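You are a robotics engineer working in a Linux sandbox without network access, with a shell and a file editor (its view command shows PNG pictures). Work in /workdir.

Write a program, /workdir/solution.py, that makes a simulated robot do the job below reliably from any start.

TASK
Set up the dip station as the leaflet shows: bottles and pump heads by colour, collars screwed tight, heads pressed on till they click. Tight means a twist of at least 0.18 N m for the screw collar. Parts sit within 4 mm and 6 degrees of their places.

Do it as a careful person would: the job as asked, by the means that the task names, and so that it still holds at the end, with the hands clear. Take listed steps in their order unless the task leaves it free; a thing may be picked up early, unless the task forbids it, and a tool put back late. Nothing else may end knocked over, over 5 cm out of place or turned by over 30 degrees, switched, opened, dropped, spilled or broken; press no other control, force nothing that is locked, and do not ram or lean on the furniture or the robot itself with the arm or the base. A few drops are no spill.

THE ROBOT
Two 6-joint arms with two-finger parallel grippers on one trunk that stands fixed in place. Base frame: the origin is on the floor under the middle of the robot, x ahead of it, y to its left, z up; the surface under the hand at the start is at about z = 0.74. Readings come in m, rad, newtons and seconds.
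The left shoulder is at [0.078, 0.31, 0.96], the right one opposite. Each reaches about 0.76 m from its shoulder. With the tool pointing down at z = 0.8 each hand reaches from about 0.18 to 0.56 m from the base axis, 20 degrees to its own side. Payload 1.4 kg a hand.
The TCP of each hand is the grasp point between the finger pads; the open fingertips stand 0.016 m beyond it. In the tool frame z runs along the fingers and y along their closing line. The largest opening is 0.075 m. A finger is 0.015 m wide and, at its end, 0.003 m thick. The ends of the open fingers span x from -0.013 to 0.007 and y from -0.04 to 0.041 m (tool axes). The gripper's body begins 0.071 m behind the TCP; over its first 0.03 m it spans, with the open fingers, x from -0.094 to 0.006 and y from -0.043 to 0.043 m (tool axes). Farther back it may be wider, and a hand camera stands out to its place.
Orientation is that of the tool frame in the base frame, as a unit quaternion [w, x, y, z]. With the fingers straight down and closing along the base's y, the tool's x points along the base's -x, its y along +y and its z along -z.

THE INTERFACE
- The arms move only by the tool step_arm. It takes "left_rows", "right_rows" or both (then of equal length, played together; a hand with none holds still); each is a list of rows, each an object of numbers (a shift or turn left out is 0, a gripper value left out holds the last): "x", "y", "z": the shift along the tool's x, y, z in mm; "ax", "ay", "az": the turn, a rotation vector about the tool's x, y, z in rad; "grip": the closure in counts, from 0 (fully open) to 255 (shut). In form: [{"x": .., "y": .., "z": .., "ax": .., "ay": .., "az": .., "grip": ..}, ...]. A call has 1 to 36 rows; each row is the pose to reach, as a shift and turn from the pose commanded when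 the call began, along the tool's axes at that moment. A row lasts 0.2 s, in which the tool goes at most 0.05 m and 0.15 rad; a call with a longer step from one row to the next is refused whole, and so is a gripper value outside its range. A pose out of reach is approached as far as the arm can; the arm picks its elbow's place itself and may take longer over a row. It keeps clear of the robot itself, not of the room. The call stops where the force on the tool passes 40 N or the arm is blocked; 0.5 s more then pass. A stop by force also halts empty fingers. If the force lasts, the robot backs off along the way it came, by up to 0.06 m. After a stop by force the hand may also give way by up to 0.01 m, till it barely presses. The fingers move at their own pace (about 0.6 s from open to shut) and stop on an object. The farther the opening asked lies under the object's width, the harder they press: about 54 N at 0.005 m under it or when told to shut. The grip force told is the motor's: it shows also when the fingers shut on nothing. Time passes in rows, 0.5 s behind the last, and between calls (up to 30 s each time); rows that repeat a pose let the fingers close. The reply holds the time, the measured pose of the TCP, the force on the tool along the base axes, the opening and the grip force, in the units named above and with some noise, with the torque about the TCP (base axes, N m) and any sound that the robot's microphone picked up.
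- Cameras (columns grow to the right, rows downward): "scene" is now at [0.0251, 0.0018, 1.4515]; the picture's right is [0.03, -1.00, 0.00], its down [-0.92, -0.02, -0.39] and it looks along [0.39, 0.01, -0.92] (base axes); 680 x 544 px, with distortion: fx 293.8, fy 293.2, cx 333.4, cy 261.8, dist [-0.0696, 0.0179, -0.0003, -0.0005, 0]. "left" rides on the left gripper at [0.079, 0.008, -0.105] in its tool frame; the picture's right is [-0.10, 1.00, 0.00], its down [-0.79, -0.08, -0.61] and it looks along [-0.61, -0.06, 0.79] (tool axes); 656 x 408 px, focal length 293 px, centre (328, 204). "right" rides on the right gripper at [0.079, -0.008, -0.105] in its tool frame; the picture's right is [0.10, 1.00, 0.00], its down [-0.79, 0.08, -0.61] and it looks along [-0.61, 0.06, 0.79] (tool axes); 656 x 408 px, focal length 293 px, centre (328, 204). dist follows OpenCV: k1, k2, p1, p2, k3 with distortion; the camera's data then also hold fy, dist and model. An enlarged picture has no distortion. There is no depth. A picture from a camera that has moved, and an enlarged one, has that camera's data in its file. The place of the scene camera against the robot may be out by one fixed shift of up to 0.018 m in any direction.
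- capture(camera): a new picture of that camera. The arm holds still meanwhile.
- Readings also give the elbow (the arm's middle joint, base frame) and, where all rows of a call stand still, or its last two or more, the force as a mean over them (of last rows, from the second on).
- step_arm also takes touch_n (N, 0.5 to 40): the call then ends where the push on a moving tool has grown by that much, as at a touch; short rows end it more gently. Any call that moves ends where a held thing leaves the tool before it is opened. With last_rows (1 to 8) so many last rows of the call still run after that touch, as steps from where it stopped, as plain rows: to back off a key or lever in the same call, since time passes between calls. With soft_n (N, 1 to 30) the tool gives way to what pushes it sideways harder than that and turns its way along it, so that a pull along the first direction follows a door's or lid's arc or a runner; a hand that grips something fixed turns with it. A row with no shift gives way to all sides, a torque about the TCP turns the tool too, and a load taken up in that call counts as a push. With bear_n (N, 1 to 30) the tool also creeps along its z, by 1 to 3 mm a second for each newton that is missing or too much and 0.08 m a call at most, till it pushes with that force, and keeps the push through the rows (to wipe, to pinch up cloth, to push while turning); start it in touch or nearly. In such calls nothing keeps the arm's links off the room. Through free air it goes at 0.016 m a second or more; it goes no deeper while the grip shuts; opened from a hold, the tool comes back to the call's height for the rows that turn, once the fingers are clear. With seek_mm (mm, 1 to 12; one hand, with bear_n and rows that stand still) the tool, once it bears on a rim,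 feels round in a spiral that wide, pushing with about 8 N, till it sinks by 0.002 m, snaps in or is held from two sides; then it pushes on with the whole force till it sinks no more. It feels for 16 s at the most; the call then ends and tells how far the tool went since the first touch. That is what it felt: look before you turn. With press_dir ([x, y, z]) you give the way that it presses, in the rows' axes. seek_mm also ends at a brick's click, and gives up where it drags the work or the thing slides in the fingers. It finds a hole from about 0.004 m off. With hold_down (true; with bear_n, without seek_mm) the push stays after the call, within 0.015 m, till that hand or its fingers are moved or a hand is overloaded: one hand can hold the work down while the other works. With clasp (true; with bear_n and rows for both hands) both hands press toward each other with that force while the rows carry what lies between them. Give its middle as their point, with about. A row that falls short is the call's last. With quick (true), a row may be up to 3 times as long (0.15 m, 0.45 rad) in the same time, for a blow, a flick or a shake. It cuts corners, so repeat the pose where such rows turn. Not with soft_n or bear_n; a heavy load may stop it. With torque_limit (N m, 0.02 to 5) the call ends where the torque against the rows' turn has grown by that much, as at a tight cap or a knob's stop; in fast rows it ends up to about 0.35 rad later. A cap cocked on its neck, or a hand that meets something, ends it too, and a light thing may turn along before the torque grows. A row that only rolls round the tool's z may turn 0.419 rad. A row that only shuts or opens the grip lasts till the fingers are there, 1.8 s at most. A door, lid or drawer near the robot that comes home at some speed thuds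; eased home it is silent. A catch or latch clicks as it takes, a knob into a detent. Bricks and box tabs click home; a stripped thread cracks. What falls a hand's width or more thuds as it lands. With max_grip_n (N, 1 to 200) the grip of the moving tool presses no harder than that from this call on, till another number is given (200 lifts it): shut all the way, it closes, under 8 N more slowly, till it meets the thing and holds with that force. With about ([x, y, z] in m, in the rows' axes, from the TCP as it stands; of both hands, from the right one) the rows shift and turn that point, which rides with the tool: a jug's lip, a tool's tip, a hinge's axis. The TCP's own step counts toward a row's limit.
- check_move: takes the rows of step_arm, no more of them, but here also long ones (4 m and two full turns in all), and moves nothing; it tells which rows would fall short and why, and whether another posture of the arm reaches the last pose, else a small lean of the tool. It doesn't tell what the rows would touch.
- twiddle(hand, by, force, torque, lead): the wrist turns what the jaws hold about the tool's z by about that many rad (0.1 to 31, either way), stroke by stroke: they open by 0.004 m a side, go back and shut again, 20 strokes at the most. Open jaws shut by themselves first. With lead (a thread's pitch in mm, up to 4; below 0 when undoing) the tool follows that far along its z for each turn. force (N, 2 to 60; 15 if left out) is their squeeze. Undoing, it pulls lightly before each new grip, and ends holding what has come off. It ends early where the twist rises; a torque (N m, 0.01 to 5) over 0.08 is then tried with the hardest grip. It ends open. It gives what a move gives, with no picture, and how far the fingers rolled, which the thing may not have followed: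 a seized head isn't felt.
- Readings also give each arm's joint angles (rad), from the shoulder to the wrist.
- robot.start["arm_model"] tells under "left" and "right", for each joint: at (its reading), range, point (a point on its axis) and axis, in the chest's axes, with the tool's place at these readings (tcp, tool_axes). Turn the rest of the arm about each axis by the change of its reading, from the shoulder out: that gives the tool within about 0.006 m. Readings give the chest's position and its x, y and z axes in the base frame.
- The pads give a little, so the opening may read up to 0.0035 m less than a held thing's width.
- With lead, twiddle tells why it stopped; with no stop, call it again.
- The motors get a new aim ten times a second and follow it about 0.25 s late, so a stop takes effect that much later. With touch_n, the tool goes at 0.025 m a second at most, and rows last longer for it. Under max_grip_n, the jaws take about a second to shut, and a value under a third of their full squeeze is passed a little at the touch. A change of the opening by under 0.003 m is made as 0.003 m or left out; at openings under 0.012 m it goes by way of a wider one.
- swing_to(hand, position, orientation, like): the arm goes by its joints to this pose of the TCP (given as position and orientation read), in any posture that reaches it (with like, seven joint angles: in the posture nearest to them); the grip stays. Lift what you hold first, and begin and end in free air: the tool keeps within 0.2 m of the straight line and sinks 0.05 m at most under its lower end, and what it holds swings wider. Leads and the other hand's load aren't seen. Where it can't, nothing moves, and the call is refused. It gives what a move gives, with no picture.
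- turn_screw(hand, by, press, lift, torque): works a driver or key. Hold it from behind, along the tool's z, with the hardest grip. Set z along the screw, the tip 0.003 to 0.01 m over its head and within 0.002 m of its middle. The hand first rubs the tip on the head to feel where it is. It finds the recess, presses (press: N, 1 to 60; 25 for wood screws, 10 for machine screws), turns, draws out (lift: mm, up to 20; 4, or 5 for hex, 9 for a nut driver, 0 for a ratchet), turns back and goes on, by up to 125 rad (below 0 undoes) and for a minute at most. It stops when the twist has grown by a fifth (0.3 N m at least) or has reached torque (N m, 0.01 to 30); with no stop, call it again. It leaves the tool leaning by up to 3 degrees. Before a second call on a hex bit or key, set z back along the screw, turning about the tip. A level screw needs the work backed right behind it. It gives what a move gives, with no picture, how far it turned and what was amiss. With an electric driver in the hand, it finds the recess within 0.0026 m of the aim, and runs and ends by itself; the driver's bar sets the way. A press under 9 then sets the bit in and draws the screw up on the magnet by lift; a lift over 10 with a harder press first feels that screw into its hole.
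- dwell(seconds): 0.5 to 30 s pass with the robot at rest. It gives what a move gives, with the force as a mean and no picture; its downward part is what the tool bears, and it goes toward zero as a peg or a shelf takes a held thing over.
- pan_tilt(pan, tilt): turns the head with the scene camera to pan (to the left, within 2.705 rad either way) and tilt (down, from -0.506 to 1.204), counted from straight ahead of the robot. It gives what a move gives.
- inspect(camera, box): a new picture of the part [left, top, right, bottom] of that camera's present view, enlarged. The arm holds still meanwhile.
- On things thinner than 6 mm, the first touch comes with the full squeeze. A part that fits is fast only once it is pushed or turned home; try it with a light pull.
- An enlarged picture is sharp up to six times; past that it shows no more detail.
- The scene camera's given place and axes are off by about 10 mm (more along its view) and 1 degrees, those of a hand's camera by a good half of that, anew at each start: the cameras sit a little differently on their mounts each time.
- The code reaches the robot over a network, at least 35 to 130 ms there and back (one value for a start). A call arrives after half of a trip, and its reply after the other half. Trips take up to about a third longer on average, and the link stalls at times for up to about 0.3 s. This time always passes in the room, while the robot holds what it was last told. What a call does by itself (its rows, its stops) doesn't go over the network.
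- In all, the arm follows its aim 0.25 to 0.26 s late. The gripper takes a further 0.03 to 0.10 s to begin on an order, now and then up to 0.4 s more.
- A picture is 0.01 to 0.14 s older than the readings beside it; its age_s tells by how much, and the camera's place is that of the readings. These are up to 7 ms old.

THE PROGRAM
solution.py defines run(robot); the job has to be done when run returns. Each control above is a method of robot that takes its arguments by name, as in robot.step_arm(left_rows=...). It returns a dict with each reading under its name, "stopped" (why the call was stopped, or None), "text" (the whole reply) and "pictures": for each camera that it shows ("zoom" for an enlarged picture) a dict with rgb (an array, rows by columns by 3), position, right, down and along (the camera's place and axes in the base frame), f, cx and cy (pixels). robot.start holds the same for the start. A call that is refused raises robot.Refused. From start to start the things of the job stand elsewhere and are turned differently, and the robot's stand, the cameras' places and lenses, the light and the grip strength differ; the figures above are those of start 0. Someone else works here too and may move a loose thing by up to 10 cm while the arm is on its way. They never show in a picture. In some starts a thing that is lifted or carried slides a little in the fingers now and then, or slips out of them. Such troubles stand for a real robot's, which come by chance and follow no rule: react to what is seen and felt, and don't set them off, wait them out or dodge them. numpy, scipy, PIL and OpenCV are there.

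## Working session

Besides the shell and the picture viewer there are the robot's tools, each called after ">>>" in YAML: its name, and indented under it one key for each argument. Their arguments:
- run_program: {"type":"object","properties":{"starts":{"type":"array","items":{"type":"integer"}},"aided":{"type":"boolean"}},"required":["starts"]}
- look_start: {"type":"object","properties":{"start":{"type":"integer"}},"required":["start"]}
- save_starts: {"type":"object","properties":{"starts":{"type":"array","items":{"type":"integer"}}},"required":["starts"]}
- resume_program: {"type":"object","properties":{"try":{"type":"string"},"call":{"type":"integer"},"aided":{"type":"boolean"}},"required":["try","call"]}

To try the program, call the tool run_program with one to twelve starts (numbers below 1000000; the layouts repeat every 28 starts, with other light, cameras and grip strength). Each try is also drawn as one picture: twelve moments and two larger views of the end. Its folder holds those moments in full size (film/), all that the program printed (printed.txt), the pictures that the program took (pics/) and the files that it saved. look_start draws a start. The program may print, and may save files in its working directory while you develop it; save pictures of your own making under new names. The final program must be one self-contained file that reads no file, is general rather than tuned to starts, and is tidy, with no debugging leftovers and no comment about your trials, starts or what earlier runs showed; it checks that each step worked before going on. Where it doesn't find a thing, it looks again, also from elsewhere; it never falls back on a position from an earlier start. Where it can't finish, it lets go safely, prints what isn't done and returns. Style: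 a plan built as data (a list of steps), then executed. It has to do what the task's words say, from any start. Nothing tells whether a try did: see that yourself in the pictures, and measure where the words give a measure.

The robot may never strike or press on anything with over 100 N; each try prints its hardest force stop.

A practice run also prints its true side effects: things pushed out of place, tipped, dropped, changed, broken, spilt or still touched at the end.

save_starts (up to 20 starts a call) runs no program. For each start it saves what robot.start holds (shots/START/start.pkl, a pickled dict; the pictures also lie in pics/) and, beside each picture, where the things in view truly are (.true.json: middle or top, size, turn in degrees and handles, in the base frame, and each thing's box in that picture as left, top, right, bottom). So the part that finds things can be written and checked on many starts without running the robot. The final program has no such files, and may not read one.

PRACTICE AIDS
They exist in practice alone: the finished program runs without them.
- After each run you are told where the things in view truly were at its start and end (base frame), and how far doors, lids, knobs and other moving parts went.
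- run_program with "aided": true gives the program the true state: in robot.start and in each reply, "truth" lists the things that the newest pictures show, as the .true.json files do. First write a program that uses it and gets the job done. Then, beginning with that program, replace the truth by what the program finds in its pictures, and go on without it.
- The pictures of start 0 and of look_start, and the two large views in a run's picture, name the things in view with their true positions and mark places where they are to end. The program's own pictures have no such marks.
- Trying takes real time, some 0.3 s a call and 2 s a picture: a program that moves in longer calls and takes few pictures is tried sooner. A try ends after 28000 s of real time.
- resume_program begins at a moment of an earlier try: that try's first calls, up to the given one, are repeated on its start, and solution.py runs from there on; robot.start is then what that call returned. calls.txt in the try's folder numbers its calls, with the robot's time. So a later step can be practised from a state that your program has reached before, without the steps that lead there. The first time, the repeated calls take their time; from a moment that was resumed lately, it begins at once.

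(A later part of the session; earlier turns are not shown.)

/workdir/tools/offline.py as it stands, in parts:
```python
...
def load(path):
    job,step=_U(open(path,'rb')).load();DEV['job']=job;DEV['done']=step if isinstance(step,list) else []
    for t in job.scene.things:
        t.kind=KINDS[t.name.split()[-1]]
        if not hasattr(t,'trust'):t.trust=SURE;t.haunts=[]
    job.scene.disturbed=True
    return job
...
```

```bash
cd /workdir; cat src/d_vision.py; cat tools/hooks.py tools/build.py tools/sum.sh tools/offline.py
```

```text
# ---------------------------------------------------------------- pictures

class Picture:
    """A camera picture that rides on a frame whose axes are right, down and along."""

    def __init__(self, data, frame, gripper, tint):
        self.frame, self.gripper, self.tint = frame, gripper, tint
        self.f, self.centre = data['f'], np.array([data['cx'], data['cy']]) - 0.5
        self.raw = np.asarray(data['rgb'])
        self.size = np.array(self.raw.shape[1::-1])
        self.rgb = cv2.GaussianBlur(self.raw.astype(np.float32), (0, 0), 0.8)
        self.slopes = [cv2.Scharr(self.rgb, cv2.CV_32F, *d, scale=1 / 32) for d in ((1, 0), (0, 1))]

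    def project(self, points):
        local = apply(inverse(self.frame.world), points)
        return local[..., :2] * self.f / np.maximum(local[..., 2:], 1e-3) + self.centre, local[..., 2]

    def rays(self, pixels):
        local = np.hstack([(pixels - self.centre) / self.f, np.ones((len(pixels), 1))])
        return unit(local) @ self.frame.world[:3, :3].T

    def inside(self, pixels, margin=2):
        return np.all((pixels >= margin) & (pixels <= self.size - 1 - margin), -1)

    def shows(self, points):
        pixels, depth = self.project(points)
        return np.any(self.inside(pixels, -30) & (depth > 0))

    def covered(self, frames):
        """A mask of the pixels that these frames' solids cover."""
        mask = np.zeros(self.raw.shape[:2], np.uint8)
        for frame in frames:
            for solid in frame.solids:
                pixels, depth = self.project(apply(frame.world, solid.points))
                if np.sum(depth > 0.005) > 2:
                    cv2.fillConvexPoly(mask, cv2.convexHull(pixels[depth > 0.005].round().astype(np.int32)), 1)
        return mask


def sample(image, pixels):
    pixels = np.asarray(pixels, np.float32)
    flat = pixels.reshape(-1, 2)
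    rows = -(-len(flat) // 1024)
    padded = np.resize(flat, (rows, 1024, 2))
    values = cv2.remap(image, padded, None, cv2.INTER_LINEAR, borderMode=cv2.BORDER_REPLICATE)
    return values.reshape(rows * 1024, -1)[:len(flat)].reshape(*pixels.shape[:-1], -1)


def shade(rgb):
    """Redness, blueness and brightness, all as logarithms."""
    r, g, b = np.moveaxis(np.log(rgb + 10.), -1, 0)
    return np.stack([r - g, b - g, (r + g + b) / 3], -1)


def likeness(shades, paint):
    """How well each shade suits its paint, from 0 to 1."""
    off = np.maximum(np.maximum(SHADE_LOW[paint] - shades, shades - SHADE_HIGH[paint]), 0) / SHADE_SLACK[paint]
    return np.exp(-0.5 * np.sum(off ** 2, -1))


def outline(picture, frames, wanted, spacing=4.):
    """Points on the wanted frames' visible edges, with their picture normals and the paint on both sides."""
    eye = picture.frame.position
    frames = frames + picture.gripper
    found = [(np.zeros((0, 3)), np.zeros((0, 2)), np.zeros(0, int), np.zeros(0, int))]
    for i, frame in enumerate(frames):
        pieces = [j for j, solid in enumerate(frame.solids) if not solid.mute]
        if frame not in wanted or not pieces:
            continue
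        world = frame.world
        edges = np.vstack([frame.solids[j].edges for j in pieces])
        piece = np.concatenate([np.full(len(frame.solids[j].edges), j) for j in pieces])
        sight = apply(inverse(world), eye) - edges[:, :3]
        left, right = np.sum(edges[:, 6:9] * sight, 1) > 0, np.sum(edges[:, 9:] * sight, 1) > 0
        sharp = np.sum(edges[:, 6:9] * edges[:, 9:], 1) < np.cos(40 * DEG)
        keep = (left != right) | (sharp & left & right)
        a, b, piece = apply(world, edges[keep, :3]), apply(world, edges[keep, 3:6]), piece[keep]
        (pa, da), (pb, db) = picture.project(a), picture.project(b)
        length = np.where((da > 0.015) & (db > 0.015), np.minimum(norm(pb - pa), 900), 0)
        total = np.cumsum(length)
        marks = np.arange(spacing / 2, total[-1] if len(total) else 0, spacing)
        k = np.searchsorted(total, marks)
        share = np.clip((marks - total[k]) / np.maximum(length[k], 1e-9) + 1, 0, 1)
        tangent = unit(pb - pa)[k]
        found.append((a[k] + (b - a)[k] * share[:, None], tangent[:, ::-1] * [1, -1], np.full(len(k), i), piece[k]))
    points, normals, owner, piece = (np.concatenate(part) for part in zip(*found))
    pixels, _ = picture.project(points)
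    keep = picture.inside(pixels, 3)
    points, normals, owner, piece, pixels = points[keep], normals[keep], owner[keep], piece[keep], pixels[keep]
    if not len(points):
        return None
    rays = picture.rays(np.vstack([pixels + side * normals for side in (-0.7, 0.7, -3, 3)]))
    distance, normal, paint, hit_owner, hit_piece = (
        v.reshape(4, len(points), *v.shape[1:]) for v in cast(frames, eye, rays))
    own = (hit_owner[:2] == owner) & (hit_piece[:2] == piece)
    reach = norm(points - eye)
    step = 1.5 * MM + 5 * reach / picture.f
    unhidden = np.all(own | (distance[:2] > reach - step), 0)
    differs = (paint[0] != paint[1]) | (np.sum(normal[0] * normal[1], 1) < 0.8) | \
        (np.abs(np.minimum(distance[0], 9) - np.minimum(distance[1], 9)) > 3 * step)
    finger = PAINTS.index('finger')
    own_paint = np.where(own[0], paint[0], paint[1])
    clear = np.where(own_paint == finger, paint[0] != paint[1], ~np.any((paint == finger) & (distance < reach - 8 * MM), 0))
    keep = own.any(0) & unhidden & differs & clear
    sides = np.where(paint[:2] == paint[2:], paint[:2], 0).T
    if not keep.any():
        return None
    solid = (100 * owner + piece)[keep]
    return dict(points=points[keep], pixels=pixels[keep], normals=normals[keep], sides=sides[keep], piece=piece[keep],
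                owner=np.array(frames)[owner[keep]], plain=(paint[0] == paint[1])[keep], trust=np.bincount(solid)[solid] ** -.5)


def edge_candidates(picture, edge, reach, count=4):
    """For each outline point, the likeliest real edges along its normal: offsets in pixels and weights."""
    offsets = np.arange(-reach - 3, reach + 4.)
    normals = edge['normals'][:, None]
    tangents = normals[..., ::-1] * [1, -1]
    line = edge['pixels'][:, None] + offsets[:, None] * normals
    lines = np.stack([line + k * tangents for k in (-1.3, 0, 1.3)])
    gx, gy, rgb = (sample(image, lines).mean(0) for image in (*picture.slopes, picture.rgb))
    across = norm(gx * normals[..., :1] + gy * normals[..., 1:])
    along = norm(gx * tangents[..., :1] + gy * tangents[..., 1:])
    before, here, after = across[:, 2:-4], across[:, 3:-3], across[:, 4:-2]
    shades = shade(rgb) - picture.tint
    suits = likeness(shades[:, 1:-5], edge['sides'][:, :1]) * likeness(shades[:, 5:-1], edge['sides'][:, 1:])
    suits = np.maximum(suits, likeness(shades[:, :-6], edge['sides'][:, :1]) * likeness(shades[:, 6:], edge['sides'][:, 1:]))
    floor = (1.2 + 0.02 * rgb[:, 3:-3].mean(-1)) * np.where(edge['plain'], 1, 1.8)[:, None]
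    weight = here ** 2 / (here ** 2 + floor ** 2) * (here ** 2 / (here ** 2 + along[:, 3:-3] ** 2 + 1e-6)) ** 6
    weight *= (0.03 + 0.97 * suits) * ((here >= before) & (here > after)) * picture.inside(line[:, 3:-3])
    fine = offsets[3:-3] + 0.5 * (before - after) / np.minimum(before - 2 * here + after, -1e-6)
    best = np.argsort(-weight, 1)[:, :count]
    weight = np.take_along_axis(weight, best, 1)
    return np.where(weight > 0, np.take_along_axis(fine, best, 1), 0), weight


def edge_jacobian(picture, edge, free):
    """How far each outline point moves along its normal when the free frames are nudged."""
    axes = picture.frame.world[:3, :3]
    local = apply(inverse(picture.frame.world), edge['points'])
    flat = edge['normals'] * picture.f / local[:, 2:]
    pull = np.c_[flat, -np.sum(flat * local[:, :2], 1) / local[:, 2]] @ axes.T
    jacobian = np.zeros((len(pull), 6 * len(free)))
    for k, frame in enumerate(free):
        carried = np.zeros(len(pull))
        for owner in set(edge['owner']):
            carried[edge['owner'] == owner] = frame in owner.chain()
        carried -= frame in picture.frame.chain()
        jacobian[:, 6 * k:6 * k + 6] = carried[:, None] * np.c_[pull, np.cross(edge['points'] - frame.position, pull)]
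    return jacobian


def spread(shift, angle):
    """Square root of a pose's covariance, from mm and degrees (one number or one for each axis)."""
    return np.diag(np.r_[np.ones(3) * shift * MM, np.ones(3) * angle * DEG])


class Fit:
    """Moves the free frames, within the root of their covariance, till the wanted edges lie on those in the pictures."""

    STRAY = 0.15

    def __init__(self, pictures, frames, wanted, free, root):
        self.pictures, self.frames, self.wanted, self.free, self.root = pictures, frames, wanted, free, root
        self.first = [frame.local for frame in free]
        self.turns = [np.eye(3) if f.parent is None else f.parent.world[:3, :3] for f in free]
        self.state = np.zeros(len(root))
        self.random = np.random.default_rng(0)
        if not self.measure(3):
            return
        reach = int(min(3 * np.percentile(norm(self.jacobian), 80), 50))
        for width in [w for w in (reach, reach // 2, reach // 4) if w > 4] + [4, 3]:
            if not self.measure(width):
                break
            step = self.explore(width) if width > 4 else np.zeros_like(self.state)
            self.move(self.settle(step, (2., 1.4, 1., 1., .9, .9)) if width > 3 else self.finish())

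    def measure(self, width):
        parts = []
        for picture in self.pictures:
            edge = outline(picture, self.frames, self.wanted)
            if edge:
                parts.append((edge_jacobian(picture, edge, self.free) @ self.root,
                              *edge_candidates(picture, edge, width), edge['owner'], edge['trust']))
        self.owner, self.agreement, self.covariance = [], np.zeros(0), np.eye(len(self.state))
        if parts:
            self.jacobian, self.offsets, self.weights, self.owner, self.trust = (np.concatenate(part) for part in zip(*parts))
        return bool(parts)

    def explore(self, width):
        """The best of many random steps, drawn ever more narrowly."""
        pick = self.random.permutation(len(self.offsets))[:500]
        jacobian, grid = self.jacobian[pick], np.arange(-width - 6, width + 6.5, 0.5)
        size = len(self.state)
        normal = jacobian.T @ jacobian / len(pick)
        best = np.zeros((1, size))
        for blur, scatter, count in ((max(width / 6, 1.5), width * .7, 2500), (max(width / 10, 1.3), width / 4, 1500),
                                     (1.2, width / 9, 1000)):
            table = np.log(self.STRAY + np.max(self.weights[pick, :, None] * np.exp(
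                -0.5 * ((grid - self.offsets[pick, :, None]) / blur) ** 2), 1))
            root = np.linalg.cholesky(np.linalg.inv(np.eye(size) * (width / scatter) ** 2 / 3 + normal / scatter ** 2))
            steps = np.vstack([best, best[self.random.integers(len(best), size=count)] +
                               self.random.normal(size=(count, size)) @ root.T])
            cells = np.clip(((steps @ jacobian.T - grid[0]) * 2 + .5).astype(int), 0, len(grid) - 1)
            score = table[np.arange(len(pick)), cells].sum(1) * 0.4 - 0.5 * np.sum((steps + self.state) ** 2, 1)
            best = steps[np.argsort(-score)[:12]]
        settled = [self.settle(step, (2., 1.4, 1., 1.)) for step in [*best[:6], np.zeros(size)]]
        return max(settled, key=self.merit)

    def merit(self, step):
        misses = self.offsets - (self.jacobian @ step)[:, None]
        match = np.max(self.weights * np.exp(-0.5 * misses ** 2), 1)
        return 0.4 * np.log(self.STRAY + match).sum() - 0.5 * np.sum((step + self.state) ** 2)

    def solve(self, step, blur, trust=1.):
        """The step that best meets the edges near those of the given step, and its information matrix."""
        near = self.weights * np.exp(-0.5 * ((self.offsets - (self.jacobian @ step)[:, None]) / blur) ** 2)
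        share = near * np.reshape(trust, (-1, 1)) / (near.sum(1, keepdims=True) + self.STRAY) / blur ** 2
        normal = (self.jacobian.T * share.sum(1)) @ self.jacobian + np.eye(len(step))
        return np.linalg.solve(normal, self.jacobian.T @ np.sum(share * self.offsets, 1) - self.state), normal

    def settle(self, step, blurs):
        for blur in blurs:
            step, _ = self.solve(step, blur)
        return step

    def finish(self):
        """The last step, in which the points of one solid count for less: gloss and shadow shift whole edges."""
        step = self.settle(np.zeros_like(self.state), (.9,) * 3)
        self.agreement = np.max((self.weights > 0.15) * (np.abs(self.offsets - (self.jacobian @ step)[:, None]) < 1.4), 1)
        step, normal = self.solve(step, .9, self.trust)
        self.covariance = np.linalg.inv(normal)
        return step

    def move(self, step):
        self.state = self.state + step
        changes = (self.root @ self.state).reshape(-1, 6)
        for frame, first, axes, change in zip(self.free, self.first, self.turns, changes):
            frame.local = nudged(first, np.r_[axes.T @ change[:3], axes.T @ change[3:]])

    def undo(self):
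        for frame, first in zip(self.free, self.first):
            frame.local = first

    def support(self, frame=None):
        """The share of the outline (of one frame, or of all) that was found, and how many points that is."""
        found = self.agreement[[frame in (None, owner) for owner in self.owner]]
        return found.sum() / max(len(found), 1), int(found.sum())

    def weakest(self):
        """The share of the outline that was found, counted for the level shift of the last frame that it backs least."""
        if not len(self.owner):
            return 0.
        pull = np.linalg.solve(self.root.T, self.jacobian.T)[-6:-4] * MM
        found, whole = (pull * self.agreement) @ pull.T, pull @ pull.T
        return np.linalg.eigvals(np.linalg.solve(whole + 1e-3 * np.eye(2), found)).real.min()


def paint_match(picture, frames, thing):
    """How well the colours suit a thing where it should show, how well the table beside it, and how much of it shows."""
    pixels, depth = picture.project(apply(thing.world, thing.skin))
    low, high = pixels[depth > 0.005].min(0, initial=1e4), pixels[depth > 0.005].max(0, initial=-1e4)
    grid = np.random.default_rng(0).random((900, 2)) * (high - low + 16) + low - 8
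    eye, rays = picture.frame.position, picture.rays(grid)
    whole = np.sum(cast([thing], eye, rays)[3] == 0)
    _, _, paint, owner, _ = cast([thing] + [f for f in frames + picture.gripper if f is not thing], eye, rays)
    shades = shade(sample(picture.rgb, grid)) - picture.tint
    suits, table = likeness(shades, paint), likeness(shades, PAINTS.index('table'))
    shows, beside = (owner == 0) & picture.inside(grid), (paint == PAINTS.index('table')) & picture.inside(grid)
    if not shows.any():
        return 0., 0., 0.
    return min(suits[shows].mean(), 2 * (1 - table[shows].mean())), table[beside].sum() / (beside.sum() + 5), shows.sum() / whole


def paint_marks(picture, solids, place):
    """Points on a thing at this place with the paint that shows there, and points just beside it with paint -1."""
    model, eye = Frame('', solids, place), picture.frame.position
    corners = apply(place, np.vstack([solid.points for solid in solids]))
    sight = unit(corners.mean(0) - eye)
    right = unit(np.cross(sight, UP + 0.01))
    across = np.array([right, np.cross(sight, right)])
    flat = (corners - corners.mean(0)) @ across.T
    step = np.sqrt(np.prod(np.ptp(flat, axis=0)) / 160)
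    grid = np.stack(np.meshgrid(*(np.arange(low - 2.5 * step, high + 2.5 * step, step)
                                  for low, high in zip(flat.min(0), flat.max(0)))), -1)
    rays = unit(corners.mean(0) + grid.reshape(-1, 2) @ across - eye)
    distance, _, paint, owner, _ = cast([model], eye, rays)
    gap, nearest = distance_transform_edt((owner < 0).reshape(grid.shape[:2]), return_indices=True)
    distance = distance[np.ravel_multi_index(nearest, grid.shape[:2]).ravel()]
    keep = np.where(owner < 0, np.abs(gap.ravel() - 2) < 0.5, paint != PAINTS.index('hole'))
    return (eye + rays * distance[:, None] - place[:3, 3])[keep], np.where(owner < 0, -1, paint)[keep]


def scan(picture, solids, rests, known, centre, span, count=3):
    """The likeliest poses, by colour, of a thing that lies in one of these rests within a span round a centre."""
    cell, level, border = 4 * MM, 8 * MM, 64
    shades = shade(picture.rgb) - picture.tint
    open_view = 1 - picture.covered(known + picture.gripper)
    table = likeness(shades, PAINTS.index('table'))
    contrast = {paint: likeness(shades, paint) - table for paint in {s.paint for s in solids if s.paint in TELLING}}
    contrast[-1] = -np.max(list(contrast.values()), 0)
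    contrast = {paint: (image * open_view).astype(np.float32) for paint, image in contrast.items()}
    sx, sy = (np.asarray(span) / cell).astype(int)
    cells = np.stack(np.meshgrid(np.arange(-sx - border, sx + border + 1), np.arange(-sy - border, sy + border + 1),
                                 [0], indexing='ij'), -1)[:, :, 0] * cell + centre
    layers, scores = {}, []
    for rest in rests:
        marks, paints = paint_marks(picture, solids, shifted(rest, centre))
        score = np.zeros((2 * sx + 1, 2 * sy + 1), np.float32)
        for mark, paint in zip(marks + rest[:3, 3], paints):
            if paint in contrast:
                key = paint, round(mark[2] / level)
                if key not in layers:
                    pixels, depth = picture.project(cells + UP * key[1] * level)
                    layers[key] = sample(contrast[paint], pixels)[..., 0] * picture.inside(pixels) * (depth > 0)
                i, j = np.clip(np.round(mark[:2] / cell).astype(int) + border, 0, 2 * border)
                weight = 0.3 / np.sum(paints < 0) if paint < 0 else 0.7 / np.sum(paints >= 0)
                score += weight * layers[key][i:i + 2 * sx + 1, j:j + 2 * sy + 1]
        scores.append(score)
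    scores, found = np.array(scores), []
    for _ in range(count):
        k, i, j = np.unravel_index(scores.argmax(), scores.shape)
        if scores[k, i, j] < 0.25:
            break
        found.append(shifted(rests[k], cells[i + border, j + border]))
        scores[k, max(i - 5, 0):i + 6, max(j - 5, 0):j + 6] = 0
    return found


# ================================================================ development hooks
import pickle, time, sys, traceback, os
np.set_printoptions(precision=1, suppress=True, linewidth=200)
U = np.r_[[MM] * 3, [DEG] * 3]
DEV = dict(calls=0, clock=0, truth=[], log=[], job=None, quiet=False)
_G = globals(); Kind.__new__.__defaults__ = (None,) * len(Kind._fields)
class _P(pickle.Pickler):
    def persistent_id(s, o):
        if o is DEV.get('robot'): return 'robot'
        if isinstance(o, type) and _G.get(o.__name__) is o and o.__module__ == Job.__module__: return o.__name__
class _U(pickle.Unpickler):
    def persistent_load(s, n): return DEV.get('robot') if n == 'robot' else _G[n]
def say(*a):
    if 'robot' in DEV:
        with open('log.txt', 'a') as f: print(f"[{DEV['calls']} {DEV['clock']:.0f}s]", *a, file=f)
    else: print(*a)
def checkpoint(job, step):
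    with open(f"ck_{DEV['calls']:04d}.pkl", 'wb') as f: _P(f).dump((job, step))
_call = Hand.call
def _logged(self, name, aims=(), **a):
    DEV['calls'] += 1
    r = _call(self, name, aims, **a)
    DEV['clock'] = r.get('clock', DEV['clock']); DEV['reply'] = r
    if r.get('truth'): DEV['truth'] = r['truth']
    extra = [l for l in r['text'].split('\n') if not l.startswith(('left', 'right', 'chest', 'clock', 'head', 'truth')) and name != 'capture']
    extra = [e[:200] for e in extra if e != r['stopped'] and 'stopped' not in e and 'times; it has' not in e]
    if r.get('stopped') or extra: say('   robot:', self.side, (r['stopped'] or '').replace('the force on the tool changed by as much as was asked', 'TOUCH').split('; the commanded pose now')[0][:230], extra or '')
    DEV['log'].append(dict(call=DEV['calls'], name=name, side=self.side, args={k: v for k, v in a.items() if 'rows' not in k}, pose=self.pose, angles=self.angles, aim=self.aim,
                           force=self.force, torque=self.torque, opening=self.opening, clock=DEV['clock']))
    return r
Hand.call = _logged
_play = Hand.play
def _play2(self, *a, **k):
    r = _play(self, *a, **k); DEV['log'][-1]['aim'] = self.aim; return r
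Hand.play = _play2
def draw(pic, frames, wanted=None, s=2, g=.8):
    im = cv2.resize((255 * (pic.raw / 255.) ** g).astype(np.uint8), None, fx=s, fy=s, interpolation=cv2.INTER_CUBIC)
    e = outline(pic, frames, wanted or frames, spacing=5)
    if e:
        o, w = edge_candidates(pic, e, 3); ok = np.max((w > .15) * (np.abs(o) < 1.3), 1)
        for p, k in zip(e['pixels'], ok):
            cv2.circle(im, tuple(((p + .5) * s * 16 - 8).astype(int)), 16, (0, 255, 255) if k else (255, 0, 255), -1, cv2.LINE_AA, 4)
    return np.ascontiguousarray(im[::-1, ::-1, ::-1])
def snap(pic, tag=''):
    sc = DEV['job'].scene
    cv2.imwrite(f"ov_{DEV['calls']:04d}_{pic.frame.parent.name[0]}{tag}.jpg", draw(pic, [sc.table] + sc.known(), sc.known()))
def rel(thing):
    sc = DEV['job'].scene
    return difference(inverse(sc.station.world) @ thing.world, np.eye(4)) / U
def truth_of(thing):
    key = thing.name.split()[-1]; sc = DEV['job'].scene; best = None
    mid = apply(inverse(sc.station.world) @ thing.world, (thing.skin.min(0) + thing.skin.max(0)) / 2) + [.608, 0, .74]
    for t in DEV['truth']:
        if t['name'].split()[-1] == key and (thing.colour or '') in t['name']:
            d = mid - t['centre']
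            if best is None or norm(d) < norm(best[0]): best = d, t
    if not best: return ''
    return f"err {best[0] / MM} yaw {wrap(rel(thing)[5] - best[1]['yaw'] - 90, thing.kind.period):.1f} tilt {best[1].get('tilt')}"
def dev_collar(job, hand, collar):
    job.other(hand).picture(); y = rel(collar)[1] * MM
    return [(t['yaw'], t['tilt']) for t in DEV['truth'] if abs(t['centre'][1] - y) < .02 and abs(t['centre'][0] - .608) < .02]
_find = Scene.find
def _find2(self, picture, thing, *a, **k):
    t = time.process_time(); r = _find(self, picture, thing, *a, **k)
    if r: say('  found', thing.name, '%.2f %d w%.2f m%.2f g%.2f s%.2f' % DEV['accepted'][2:8], rel(thing), truth_of(thing), f'{time.process_time() - t:.1f}s')
    return r
Scene.find = _find2
_fit = Scene.sight
def _fit2(self, *a):
    f = _fit(self, *a); DEV['fit'] = f; DEV.setdefault('fits', []).append(f); return f
Scene.sight = _fit2
_look = Scene.look
def _look2(self, hand, focus=None, zoom=None):
    before = hand.pose; DEV['fits'] = []; t = time.process_time()
    r = _look(self, hand, focus, zoom)
    for f in DEV['fits'][:1]: say('  look', hand.side, 'zoom' if zoom is not None else '', '%.2f %d' % f[2:4], difference(hand.pose, before) / U, [m.name for m in f.missing] or '', f'{time.process_time() - t:.1f}s')
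    if not focus: snap(r[0])
    return r
Scene.look = _look2
_accept = Scene.accept
def _accept2(self, s): DEV['accepted'] = s; _accept(self, s)
Scene.accept = _accept2
_confirm = Scene.confirm
def _confirm2(self, pictures, thing, *a, **k):
    before = thing.world; DEV['fits'] = []; r = _confirm(self, pictures, thing, *a, **k); A, B, *C = DEV['fits']; B = ([c for c in C if c is DEV['accepted']] + [B])[0]
    say('  confirm', thing.name, r, '%.2f %d w%.2f m%.2f' % A[2:6], 'WIDE %.2f %d w%.2f m%.2f' % B[2:6] if DEV['accepted'] is B else '', 'moved', difference(thing.world, before) / U, truth_of(thing))
    for p in pictures: snap(p)
    return r
Scene.confirm = _confirm2
_attempt = Job.attempt
class _Stop(BaseException): pass
def _attempt2(self, step):
    texts = [s.text for stage in self.plan() for s in stage]; k = texts.index(step.text)
    if step.text in DEV['done']: return True
    say('STEP', k, step.text); checkpoint(self, list(DEV['done']))
    if k >= LAST and k < len(texts) - 1: raise _Stop
    def action(*a):
        try: step.action(*a)
        except Trouble as e: say('TROUBLE', e); raise
        except ValueError: say(traceback.format_exc()); raise
    ok = _attempt(self, Step(step.text, action, step.arguments))
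    if ok: DEV['done'].append(step.text)
    return ok
Job.attempt = _attempt2
def run(robot):
    DEV['robot'] = robot; DEV['reply'] = robot.start; DEV['truth'] = robot.start.get('truth', []); DEV['done'] = []
    if RESUME:
        job, DEV['done'] = _U(open(RESUME, 'rb')).load(); DEV['calls'] = int(RESUME[-8:-4])
        for h in job.hands: h.read(robot.start)
        for t in job.scene.things: t.kind = KINDS[t.name.split()[-1]]
    else: job = Job(robot)
    DEV['job'] = job
    try:
        if 'prepare' in _G: prepare(job)
        if 'experiment' in _G and RESUME: experiment(job)
        else:
            try:
                left = job.execute(job.plan()); checkpoint(job, DEV['done'])
                say('LEFT', [s.text for s in left]); print('left:', len(left))
            except _Stop: pass
            if 'experiment' in _G: experiment(job)
    except Exception as e: say(traceback.format_exc()); print('EXC', repr(e)); checkpoint(job, DEV['done'])
    say('END')
    pickle.dump(DEV['log'], open('log.pkl', 'wb'))
import sys,glob,argparse
p=argparse.ArgumentParser();p.add_argument('--final',action='store_true');p.add_argument('--resume');p.add_argument('--last',type=int,default=999);p.add_argument('--exp');p.add_argument('--out',default='/workdir/solution.py')
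a=p.parse_args()
s=''.join(open(f).read() for f in sorted(glob.glob('/workdir/src/*.py')))
if not a.final:
    s+=open('/workdir/tools/hooks.py').read()+f'\nRESUME={("/workdir/"+a.resume) if a.resume else None!r}\nLAST={a.last}\n'
    if a.exp:s+=open(a.exp).read()
compile(s,'solution.py','exec');open(a.out,'w').write(s);print(len(s.split('\n')),'lines')
#!/bin/bash
for d in "$@"; do echo "== $d $(tail -1 $d/log.txt)"; grep -A0 "TROUBLE\|Error\|LEFT\|not in\|thud\|left the tool\|40 N\|blocked\|crack" $d/log.txt | cut -c1-${W:-170} | head -${N:-25}; done
import subprocess,sys
subprocess.run(['python','/workdir/tools/build.py','--out','/tmp/sol_off.py'],stdout=subprocess.DEVNULL)
exec(compile(open('/tmp/sol_off.py').read(),'/tmp/sol_off.py','exec'))
import json,glob
def load(path):
    job,step=_U(open(path,'rb')).load();DEV['job']=job;DEV['done']=step if isinstance(step,list) else []
    for t in job.scene.things:
        t.kind=KINDS[t.name.split()[-1]]
        if not hasattr(t,'trust'):t.trust=SURE;t.haunts=[]
    job.scene.disturbed=True
    return job
def pics_of(run):
    """call number -> (side, data)"""
    log=pickle.load(open(run+'/log.pkl','rb'));log=[l for l in log if l['name'] in('capture','inspect')]
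    files=[f for f in sorted(glob.glob(run+'/pics/*.json'),key=lambda f:int(f.split('/')[-1].split('_')[0])) if '/000_' not in f and 'true' not in f]
    files=files[-len(log):]
    return {l['call']:(l,f) for l,f in zip(log,files)}
def picture_of(job,entry):
    l,f=entry;d=json.load(open(f));d['rgb']=cv2.imread(f[:-4]+'png')[...,::-1]
    hand=job.hands[l['side']=='right']
    hand.locate(camera_pose(d)@inverse(hand.told_mount));hand.opening=l['opening']
    for finger,side in zip(hand.fingers,(1,-1)):finger.local=pose([0,side*hand.opening/2,0])
    return hand,Picture(d,hand.camera,[hand.frame]+[Frame('finger',f.solids,f.local,hand.frame) for f in hand.fingers],hand.tint)
```

```bash
cd /workdir; grep -h "twist\|release\|TIGHT" runs/037_start2/log.txt | cut -c1-170 | head -60; diff /tmp/src_036/e_arm.py src/e_arm.py
```

```text
[667 934s]     after release [(-90.0, 0), (-50.0, 0), (-18.0, 0)]
[685 955s]     twist [19.7 21.5 23.6] [-0.11, -0.25, 0.61] [-0.3 -1.9 -0.8]
[691 961s]     before release [(-91.0, 1), (-52.0, 1), (-41.0, 1)]
[693 962s]     after release [(-90.0, 0), (-51.0, 0), (-40.0, 0)]
[700 970s]     twist [1.2 2.7 4.7] [0.08, -0.04, 0.59] [ 3.4 -0.  -1.1]
[705 975s]     before release [(-91.0, 0), (-53.0, 0), (-45.0, 0)]
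[707 976s]     after release [(-90.0, 0), (-52.0, 0), (-44.0, 0)]
[711 978s] TIGHT [  0.4  -0.2 110.1  -0.    0.1  -1.8] [(-90.0, 0), (-52.0, 0), (-44.0, 0)]
[830 1171s]     after release [(-91.0, 0), (-52.0, 0), (-77.0, 0)]
[844 1189s]     twist [11.8 14.  15.7] [-0.11, -0.22, 0.59] [ 1.1 -1.2 -0.2]
[850 1194s]     before release [(-91.0, 1), (-54.0, 1), (-90.0, 1)]
[852 1196s]     after release [(-90.0, 1), (-53.0, 1), (-89.0, 1)]
[862 1207s]     twist [2.4 4.3] [-0.11, -0.25, 0.59] [ 1.1 -1.3  1.9]
[868 1213s]     before release [(-91.0, 1), (-54.0, 1), (-92.0, 1)]
[870 1214s]     after release [(-91.0, 0), (-54.0, 0), (-92.0, 0)]
[874 1216s] TIGHT [  0.4  -0.3 109.9  -0.1  -0.   -1.7] [(-91.0, 0), (-54.0, 0), (-92.0, 0)]
[1094 1538s]     after release [(-90.0, 0), (-77.0, 0), (-61.0, 0)]
[1105 1552s]     twist [3.  5.  6.6] [-0.3, -0.16, 0.68] [-1.6 -1.  -1. ]
[1111 1558s]     before release [(-91.0, 1), (-77.0, 1), (-67.0, 1)]
[1113 1559s]     after release [(-90.0, 0), (-77.0, 0), (-66.0, 0)]
[1122 1569s]     twist [2.4] [-0.04, 0.07, 0.65] [ 2.2 -3.4  0.4]
[1128 1575s]     before release [(-91.0, 1), (-78.0, 1), (-68.0, 1)]
[1130 1576s]     after release [(-91.0, 0), (-78.0, 0), (-68.0, 0)]
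[1134 1578s] TIGHT [  1.   -0.1 109.8  -0.4   0.2 -92. ] [(-91.0, 0), (-78.0, 0), (-68.0, 0)]
9a10
> LOST, SEEN, SURE = range(3)
238a240,244
>         if self.held and self.opening < 3 * MM:
>             thing, self.held = self.held, None
>             thing.hand_to(None)
>             thing.trust = LOST
>             raise Trouble(f'the {thing.name} slipped out of the fingers')
260c266
<             self.move(goal, rest=0)
---
>             self.move(nudged(goal @ point, -0.2 * min(attempt, 1) * miss) @ inverse(point), rest=2)
```

```bash
cd /workdir; awk '/STEP 3 /{c++} c>=1' runs/037_start2/log.txt | grep -v "  look" | head -70 | cut -c1-190
```

```text
[32 51s] STEP 3 put the drip pan into its recess
[32 51s] HOP pan left lean 30 True [560.2   1.9 745.9] tilt 0>0
[36 59s]   confirm pan True 0.97 138 w0.92 m1.00  moved [-0.1 -0.1 -0.  -0.  -0.   0.1] err [-0.6 -2.1  0.1] yaw 0.4 tilt 0
[41 65s]   confirm pan True 0.96 183 w0.88 m1.00  moved [-0.  -0.1 -0.   0.  -0.   0. ] err [-0.7 -2.2  0. ] yaw 0.4 tilt 0
[44 69s]   gripped 49.3 [ 0.1 -0.  -0.5  0.3 -0.1 -0.1] [ 1.2 -0.3 -0.2]
[47 70s]   confirm pan True 0.97 170 w0.83 m1.00 WIDE 0.99 170 w0.94 m1.00 moved [ 0.6 -1.8 -0.4  0.2  0.1 -0.1] err [-0.8 -4.7 -1.3] yaw 0.5 tilt 1
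[50 74s]   confirm pan True 0.68 324 w0.15 m1.00  moved [-0.3 -0.5 -0.5 -0.1 -0.4  0.1] err [ 0.6 -5.6 -0.8] yaw 0.3 tilt 1
[50 74s]   line up [-2.1  0.4  8.1  0.5  0.1  0.2]
[58 83s]   confirm pan True 0.68 327 w0.16 m1.00  moved [0.1 1.  0.9 0.1 0.5 0.1] err [-0.4 -3.2 -2.3] yaw 0.0 tilt 1
[58 83s]   line up [ 2.  -1.2  5.7 -0.2 -0.1 -0.1]
[66 92s]   confirm pan True 0.73 360 w0.14 m1.00 WIDE 0.83 418 w0.75 m1.00 moved [-0.   5.5  0.2 -0.2 -0.3 -0.2] err [-0.1  1.1 -0.4] yaw -0.1 tilt 0
[66 92s]   line up [ 1.2  5.1  2.6  0.  -0.3 -0.1]
[74 101s]   confirm pan True 0.83 427 w0.72 m1.00  moved [-0.   0.1  0.  -0.1 -0.1  0. ] err [-0.4  1.5 -0. ] yaw 0.3 tilt 1
[74 101s]   line up [-0.1 -0.5 -0.   0.2 -0.   0.3]
[75 105s]    robot: left stopped in row 3 (left hand): TOUCH 
[75 105s]   lowered [-3.6  1.3  7.9  0.5  0.6  0.2] [-2.9  2.  -1. ]
[76 106s]    robot: left stopped in row 3 (left hand): TOUCH 
[76 106s]   lowered [-3.5  0.8  7.   0.2  0.3  0.2] [ 4.  -2.9  5.2]
[78 106s]   confirm pan True 0.81 419 w0.75 m1.00  moved [-0.2  0.4 -0.1  0.1  0.3  0. ] err [ 0.4  1.3 -1.1] yaw 0.3 tilt 1
[78 106s]   not in [-3.4  0.1  7.9 -0.   0.5  0.2]
[81 109s]   confirm pan True 0.84 433 w0.75 m1.00  moved [-0.1  0.3 -0.   0.1  0.2  0. ] err [-0.2  1.2 -0.4] yaw 0.2 tilt 1
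[81 109s]   line up [-5.   1.1 -2.4  0.1  0.9  0.2]
[89 118s]   confirm pan True 0.82 418 w0.77 m1.00  moved [ 0. -0.  0.  0. -0.  0.] err [-0.4  2.2 -1.1] yaw 0.2 tilt 0
[89 118s]   line up [ 1.  -0.8  0.9 -0.  -0.2  0.1]
[95 125s]   confirm pan True 0.85 432 w0.80 m1.00  moved [-0.  -0.   0.1  0.   0.   0. ] err [-0.3  2.2 -0.7] yaw 0.2 tilt 0
[95 125s]   line up [-1.   0.2 -2.7  0.2  0.2  0.1]
[96 129s]    robot: left stopped in row 5 (left hand): TOUCH 
[96 129s]   lowered [ 0.9 -2.8  6.7 -0.6 -0.1 -0. ] [-0.4 -0.5  0.5]
[97 131s]    robot: left stopped in row 4 (left hand): TOUCH 
[97 131s]   lowered [ 0.3 -3.3  4.5 -0.8  0.2 -0.2] [-4.   1.9 -0.8]
[99 131s]   confirm pan True 0.78 382 w0.64 m1.00 WIDE 0.83 414 w0.82 m1.00 moved [-0.1  0.4  0.4 -0.7  0.3  0.1] err [-0.6  2.9 -0.6] yaw 0.1 tilt 2
[99 131s]   not in [ 0.7 -2.5  5.4 -1.7  0.6  0. ]
[102 134s]   confirm pan True 0.79 401 w0.71 m1.00  moved [ 0.   0.3 -0.4 -0.2 -0.1 -0. ] err [ 0.1  2.3 -0.9] yaw 0.0 tilt 2
[102 134s]   line up [ 0.3 -2.1 -0.9 -1.7  0.7 -0.1]
[110 143s]   confirm pan True 0.80 407 w0.70 m1.00 WIDE 0.86 433 w0.78 m1.00 moved [ 0.3 -2.1  0.3 -0.4 -0.5  0. ] err [ 0.1  1.3 -0.4] yaw 0.2 tilt 1
[110 143s]   line up [-1.4 -2.9 -1.4 -0.5 -0.3  0.2]
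[118 152s]   confirm pan True 0.85 431 w0.80 m1.00  moved [-0.1  0.6 -0.1  0.1  0.3 -0. ] err [ 0.2  1.4 -0.8] yaw 0.3 tilt 1
[118 152s]   line up [-3.7  2.3 -2.8  0.6  0.9  0.2]
[124 159s]   confirm pan True 0.82 421 w0.72 m1.00  moved [-0.   0.1  0.   0.  -0.1 -0. ] err [ 0.   1.1 -0.3] yaw 0.2 tilt 0
[124 159s]   line up [-0.6 -1.   0.7 -0.2  0.1  0.1]
[125 162s]    robot: left stopped in row 4 (left hand): TOUCH 
[125 162s]   lowered [-0.3 -1.1  9.9 -0.1  0.1 -0. ] [-0.6  0.  -0.6]
[126 164s]    robot: left stopped in row 6 (left hand): TOUCH 
[126 164s]   lowered [ 0.4 -4.1  3.2 -1.1 -0.3 -0.3] [-1.6  0.8  3.3]
[128 164s]   confirm pan True 0.78 371 w0.53 m1.00 WIDE 0.81 393 w0.75 m1.00 moved [-0.2  1.4  0.2 -0.3  0.3  0.1] err [-0.   2.7 -0.9] yaw -0.1 tilt 2
[128 164s]   not in [ 0.4 -2.7  4.1 -1.7 -0.  -0.2]
[131 168s]   confirm pan True 0.81 411 w0.75 m1.00  moved [-0.  -0.3 -0.  -0.2  0.1  0. ] err [ 0.2  2.9 -0.4] yaw -0.1 tilt 2
[131 168s]   line up [-1.4 -1.5 -3.4 -1.6  0.1 -0.2]
[136 173s]   confirm pan True 0.80 417 w0.75 m1.00  moved [ 0.  -0.3 -0.  -0.1 -0.1 -0. ] err [0.2 2.9 0.1] yaw 0.2 tilt 1
[136 173s]   line up [-0.3 -2.2 -0.9 -0.  -0.2  0.1]
[144 182s]   confirm pan True 0.81 418 w0.75 m1.00  moved [ 0.  -0.1 -0.  -0.  -0.  -0. ] err [-0.2  1.9 -0.5] yaw 0.3 tilt 0
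[144 182s]   line up [ 1.1 -0.1  1.4  0.2 -0.1  0.2]
[145 186s]    robot: left stopped in row 4 (left hand): TOUCH 
[145 186s]   lowered [-4.5  2.7  7.5  0.7  0.8  0.1] [-0.4 -0.2  0.5]
[146 187s]    robot: left stopped in row 3 (left hand): TOUCH 
[146 187s]   lowered [-4.6  2.7  7.3  0.5  0.5  0.1] [ 3.8 -2.6  4. ]
[148 187s]   confirm pan True 0.84 432 w0.76 m1.00  moved [ 0.  -0.2 -0.   0.   0.  -0. ] err [-0.7  1.9 -0.5] yaw 0.3 tilt 1
[148 187s]   not in [-4.5  1.9  8.5  0.4  0.6  0.2]
[151 190s]   confirm pan True 0.84 433 w0.81 m1.00  moved [-0.  -0.1 -0.   0.   0.1 -0. ] err [ 0.1  2.5 -0. ] yaw 0.2 tilt 1
[151 190s]   line up [-9.   3.3 -5.   0.6  1.3  0.1]
[159 200s]   confirm pan True 0.83 425 w0.79 m1.00  moved [ 0.  -0.1 -0.1 -0.   0.  -0. ] err [-0.2  1.9 -0.4] yaw 0.2 tilt 1
[159 200s]   line up [-3.1  0.8 -2.4  0.2  0.6  0.1]
[167 208s]   confirm pan True 0.80 405 w0.72 m1.00  moved [ 0.  -0.2 -0.  -0.   0.  -0. ] err [-0.   1.9 -0.7] yaw 0.4 tilt 0
[167 208s]   line up [-0.8  0.9 -1.7  0.4  0.2  0.3]
[172 214s]   confirm pan True 0.80 407 w0.76 m1.00  moved [ 0.  -0.1 -0.  -0.  -0.  -0. ] err [ 0.2  2.  -0.6] yaw 0.1 tilt 1
[172 214s]   line up [ 0.6 -1.1  0.4 -0.2 -0.4 -0. ]
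[174 219s]    robot: left stopped in row 6 (left hand): TOUCH 
[174 219s]   lowered [ 1.9 -5.   6.6 -1.3 -0.5 -0.3] [0.4 0.  1.2]
[175 220s]    robot: left stopped in row 4 (left hand): TOUCH 
[175 220s]   lowered [ 1.6 -4.6  6.  -1.2 -0.2 -0.2] [-0.2  0.2  1.2]
```

```bash
cd /workdir; cat > /tmp/j1.py <<'E'
import pickle,numpy as np,sys
np.set_printoptions(precision=1,suppress=True,linewidth=220,formatter={'float':lambda v:'%6.1f'%v})
run,a,b=sys.argv[1],int(sys.argv[2]),int(sys.argv[3])
log=pickle.load(open(f'runs/{run}/log.pkl','rb'))
last={}
for l in log:
    p=last.get(l['side']); last[l['side']]=l
    if a<=l['call']<=b and p is not None and l['name']=='step_arm':
        print(l['call'],l['side'][0],'dAim',(l['aim']-p['aim'])*1e3,'dAng',(l['angles']-p['angles'])*1e3,'aim-ang',(l['aim']-l['angles'])*1e3,l['args'].get('touch_n',''))
E
python /tmp/j1.py 037_start2 48 100; grep -m3 -h "commanded pose now" -r runs/037_start2/calls.txt runs/037_start2/*.txt | cut -c1-600; ls runs/037_start2 | grep -v "ov_\|ck_"
```

```text
48 l dAim [-128.1  911.6 -1616.4  800.5   62.7  204.8] dAng [-125.5  887.1 -1590.5  780.4   53.6  198.8] aim-ang [  -0.2   14.5  -26.1   23.7   21.8   14.6] 
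51 l dAim [   6.7    7.3   37.2  -58.7    1.9   -0.1] dAng [   3.0    9.7   14.1  -24.1   17.3   13.0] aim-ang [   3.6   12.2   -3.0  -10.9    6.3    1.5] 
52 l dAim [  -0.6   -0.5   -4.6    7.7  -23.9  -15.5] dAng [   0.0   15.0  -22.2    0.3   -4.5    0.0] aim-ang [   3.0   -3.3   14.7   -3.5  -13.1  -14.1] 
53 l dAim [  -0.6  -10.7   -0.4    9.5   -1.0    0.1] dAng [   0.0   -3.1   20.4    6.5   -4.5   -9.3] aim-ang [   2.4  -10.9   -6.1   -0.5   -9.6   -4.7] 
54 l dAim [  -0.5   -0.2   -1.8  -13.8    9.8    7.8] dAng [   0.0   -0.6   -5.8   -4.9   -0.1   -0.3] aim-ang [   1.9  -10.5   -2.1   -9.4    0.3    3.4] 
55 l dAim [  -0.5    0.0   -1.5    6.7   10.1    7.4] dAng [   0.0    0.0   -7.5    0.4    0.0    0.0] aim-ang [   1.4  -10.5    4.0   -3.1   10.4   10.8] 
56 l dAim [  -0.5    0.1    3.2    5.8    4.0    0.0] dAng [   0.0   -9.6    0.0    2.2    2.5    6.9] aim-ang [   0.9   -0.7    7.2    0.5   11.9    3.9] 
59 l dAim [  -0.7  -17.7   36.0  -42.1  -10.9   -3.2] dAng [   0.0  -12.9   42.5  -21.8    3.6   -2.9] aim-ang [   0.1   -5.5    0.7  -19.8   -2.7    3.5] 
60 l dAim [  -1.1    9.0   -7.2    3.3  -13.5   -3.3] dAng [   0.0    5.8  -23.9   -2.7   -5.9    2.2] aim-ang [  -0.9   -2.3   17.4  -13.8  -10.3   -2.0] 
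61 l dAim [  -1.3   -4.4   -1.0    0.3    4.6   -9.2] dAng [  -0.1    0.0   33.9  -14.6   -0.0   -2.3] aim-ang [  -2.1   -6.7  -17.5    1.2   -5.7   -8.8] 
62 l dAim [  -1.4   -0.8    0.2   22.1    3.9   -0.5] dAng [  -0.8   -2.0  -26.9   16.3    0.0    0.0] aim-ang [  -2.8   -5.5    9.6    7.0   -1.8   -9.3] 
63 l dAim [  -0.2    6.1   -1.6   -4.7    3.3   -0.0] dAng [   0.0    8.6  -18.9   18.5    0.0    0.0] aim-ang [  -3.0   -8.1   26.9  -16.3    1.5   -9.3] 
64 l dAim [  -0.3   -3.8   -4.4  -11.1    3.0   -0.0] dAng [   0.0    2.4   -4.0    2.9    0.0   -1.0] aim-ang [  -3.3  -14.3   26.5  -30.3    4.6   -8.3] 
67 l dAim [ -11.5   37.7  -48.4   45.3   -0.5  -16.4] dAng [  -7.8    7.5   17.2   -4.1    0.0  -11.3] aim-ang [  -7.0   15.9  -39.1   19.1    4.0  -13.3] 
68 l dAim [   0.6   -1.5    6.8   -1.1   -1.2    1.1] dAng [  -3.4   16.0  -35.9   11.4    0.0   -4.4] aim-ang [  -3.0   -1.6    3.6    6.6    2.9   -7.8] 
69 l dAim [   0.6   -9.8   -7.5   -9.0   -3.2    0.0] dAng [  -0.0   -6.9    0.0   -8.2    1.1   -3.9] aim-ang [  -2.3   -4.5   -3.9    5.9   -1.5   -3.9] 
70 l dAim [   0.7    5.2   -2.7   11.2   -8.4   12.3] dAng [  -0.9    0.0   10.0    0.0    0.0    1.2] aim-ang [  -0.8    0.7  -16.6   17.1   -9.8    7.2] 
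71 l dAim [   2.3    6.1    1.5    0.3   -4.4    3.6] dAng [   0.0    0.2  -13.6    0.0   -5.6    0.0] aim-ang [   1.6    6.6   -1.5   17.4   -8.6   10.8] 
72 l dAim [   2.4    2.6   -3.5    0.4   13.6    0.1] dAng [   0.0    5.6  -13.5   12.4    0.0    0.0] aim-ang [   3.9    3.6    8.6    5.4    4.9   10.9] 
75 l dAim [  -4.9   -6.7   23.6  -24.1   -2.8  -12.1] dAng [   0.0   -1.5   31.1  -17.8    0.0   -2.3] aim-ang [  -1.0   -1.6    1.0   -1.0    2.1    1.0] 5
76 l dAim [   1.2   -8.0   20.7  -18.4    2.1    1.0] dAng [   0.0   -8.0   20.7  -18.4    1.7    1.0] aim-ang [   0.2   -1.6    1.0   -1.0    2.5    1.0] 7
79 l dAim [   0.2  -17.9   -9.1   27.4    0.1    0.4] dAng [   0.0  -11.9   -0.6   15.3    1.7    2.5] aim-ang [   0.5   -7.6   -7.5   11.1    1.0   -1.1] 
82 l dAim [   1.4   17.2  -12.0   -1.7  -17.8   10.5] dAng [  -0.9   -4.4   -9.5   -4.0   -2.5    3.6] aim-ang [   2.8   14.0  -10.0   13.4  -14.4    5.8] 
83 l dAim [   1.2   -0.8    0.7    0.1    0.4   -8.1] dAng [   0.0   11.7  -18.3    7.7   -1.9    2.1] aim-ang [   3.9    1.6    9.0    5.9  -12.1   -4.4] 
84 l dAim [   0.5   -8.6    0.5  -20.7    0.1   -7.8] dAng [   0.0    0.0   11.2   -4.9   -1.6   -0.6] aim-ang [   4.4   -7.0   -1.7   -9.9  -10.4  -11.7] 
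85 l dAim [   0.0   -2.2   -3.4    0.6    6.5   -0.1] dAng [   0.9    3.7  -19.2    7.3    0.0    0.0] aim-ang [   3.6  -12.9   14.2  -16.7   -3.9  -11.7] 
86 l dAim [  -0.3    1.4    0.3   -0.6    6.4    0.1] dAng [   1.4   -5.3   22.9  -12.0    0.4   -2.3] aim-ang [   1.9   -6.3   -8.5   -5.3    2.0   -9.4] 
87 l dAim [  -2.8    1.6   -1.4   22.1    4.5   -0.4] dAng [  -1.1    0.0   -9.0    1.5    0.0   -1.8] aim-ang [   0.2   -4.7   -0.8   15.4    6.5   -7.9] 
90 l dAim [   2.5    0.3    8.9   -4.0    8.1   11.6] dAng [  -1.8   -3.1   13.3    1.6    7.1   -1.4] aim-ang [   4.5   -1.3   -5.3    9.7    7.5    5.0] 
91 l dAim [   0.3    1.2   -1.8   -7.8  -20.7    0.4] dAng [   1.8    0.6   -9.8    4.7    0.0    0.1] aim-ang [   3.0   -0.7    2.7   -2.8  -13.2    5.4] 
92 l dAim [  -1.3    1.0    2.4  -14.2   -3.3    0.4] dAng [   0.0    4.0  -11.0   -0.7   -3.3    1.3] aim-ang [   1.7   -3.7   16.1  -16.2  -13.3    4.5] 
93 l dAim [  -1.2   -6.0   -2.8    0.2   -0.7   -3.4] dAng [   0.0    0.0   14.5   -6.9   -0.5   -0.2] aim-ang [   0.5   -9.6   -1.1   -9.2  -13.4    1.4] 
96 l dAim [  -0.7   18.1   16.4  -25.4   25.8   -5.9] dAng [   0.0    6.9   14.3  -33.6    9.8   -3.6] aim-ang [  -0.2    1.6    1.0   -1.0    2.5   -1.0] 5
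97 l dAim [   3.9   10.5  -13.5    8.5    7.0    5.6] dAng [   0.9   10.5  -11.5    6.5    7.0    3.6] aim-ang [   2.7    1.6   -1.0    1.0    2.5    1.0] 7
100 l dAim [   0.3  -19.6  -14.7   35.5    0.2    0.5] dAng [   0.0   -2.4  -30.1   37.6    0.0    0.3] aim-ang [   3.0  -15.6   14.4   -1.2    2.7    1.3] 
calls.txt
film
film.png
log.pkl
log.txt
pics
printed.txt
solution.py
```

```bash
cd /workdir; ls runs | tr '\n' ' '; grep -n "STEP 3 \|STEP 4 " runs/026_start2/log.txt | head; python /tmp/j1.py 026_start2 44 70; sed -n 48,66p runs/037_start2/calls.txt | cut -c1-200
```

```text
001_start0 003_start11 004_start0 004_start8 005_start0 006_start0 006_start8 007_start0 007_start3 007_start8 008_start0 009_start0 010_start0 011_start0 012_start0 013_start0 014_start3 015_start3 016_start3 017_start3 018_start3 019_start3 020_start3 021_start3 022_start3 023_start3 024_start3 025_start3 026_start1 026_start2 026_start4 026_start5 026_start6 026_start7 027_start6 028_start6 029_start6 030_start6 031_start6 032_start4 033_start4 034_start4 035_start4 036_start4 037_start0 037_start2 037_start3 037_start5 037_start6 037_start7 48 74.2 s step_arm
49 74.3 s capture
50 74.9 s inspect
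51 77.5 s step_arm
52 78.7 s step_arm
53 79.8 s step_arm
54 81.0 s step_arm
55 82.1 s step_arm
56 83.4 s step_arm
57 83.4 s capture
58 84.0 s inspect
59 86.6 s step_arm
60 87.7 s step_arm
61 88.9 s step_arm
62 90.0 s step_arm
63 91.2 s step_arm
64 92.3 s step_arm
65 92.4 s capture
66 93.0 s inspect
```

```bash
cd /workdir; grep -n "STEP\|line up\|lowered" runs/026_start2/log.txt | head -24 | cut -c1-140; ls runs/026_start2 | grep -v "ov_\|ck_"; python - <<'E'
import pickle
log=pickle.load(open('/workdir/runs/026_start2/log.pkl','rb'));print(len(log),log[50].keys(),[l['call'] for l in log[:5]])
E
```

```text
1:[0 0s] STEP 0 survey
22:[32 49s] STEP 1 pan
calls.txt
film
film.png
log.pkl
log.txt
pics
printed.txt
solution.pyTraceback (most recent call last):
  File "<stdin>", line 2, in <module>
IndexError: list index out of range
```

```bash
cd /workdir; for d in runs/026*; do echo $d $(wc -l < $d/log.txt) $(grep -c lowered $d/log.txt); done; grep "STEP\|line up\|lowered" runs/026_start4/log.txt | head -24 | cut -c1-140
```

```text
runs/026_start1 506 22
runs/026_start2 41 0
runs/026_start4 379 17
runs/026_start5 47 0
runs/026_start6 577 25
runs/026_start7 51 0
[0 0s] STEP 0 survey
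[32 49s] STEP 1 pan
[49 72s]   line up [-0.1 -4.3  4.5 -0.1 -0.1 -0.3]
[57 79s]   line up [-2.7  2.3 -4.2  0.8  0.9 -0.2]
[65 86s]   line up [-1.5 -3.1 -4.2 -0.9  0.2  0. ]
[72 94s]   lowered [ 0.6 -0.1  6.8 -0.   0.1  0.2] [-4.1  1.3 -1. ]
[74 108s]   lowered [-0.4 -4.  -1.9 -0.8  0.4  0.4] [-4.6 -0.1  0.1]
[79 112s] STEP 2 bottle
[93 135s]   line up [-4.   2.1  2.5  1.9  0.8 -0. ]
[101 143s]   line up [ 1.9  1.7  1.   0.2 -0.2  0.2]
[109 149s]   line up [ 1.4 -0.5  1.9  0.2 -0.3 -0. ]
[114 160s]   lowered [2.  2.  4.5 0.4 0.1 0.6] [-3.5  0.2  0.9]
[119 164s] STEP 3 bottle
[135 186s]   line up [-3.6  2.3  6.3  0.9  0.2 -0.6]
[143 193s]   line up [-1.5  1.8 -4.1  0.3  0.1 -0. ]
[146 195s]   line up [ 1.6 -1.1 -0.3 -0.2 -0.5 -0.2]
[153 206s]   lowered [ 2.1  0.1  3.9  0.  -0.3 -0. ] [-2.7 -0.2  2.3]
[158 210s] STEP 4 bottle
[172 236s]   line up [-6.2  4.6 -4.2  1.5  2.5 -1. ]
[176 242s]   line up [ 1.2  0.8 -1.9  0.4 -0.3 -0.1]
[183 251s]   line up [-0.1 -0.   0.4  0.1  0.1  0. ]
[184 260s]   lowered [ 2.4  1.9  4.5  0.3 -0.3  0.9] [-0.7  0.2  1.6]
[189 264s] STEP 5 pump
[205 292s]   line up [-2.3  0.8  4.4 -0.3  0.1  0.4]
```

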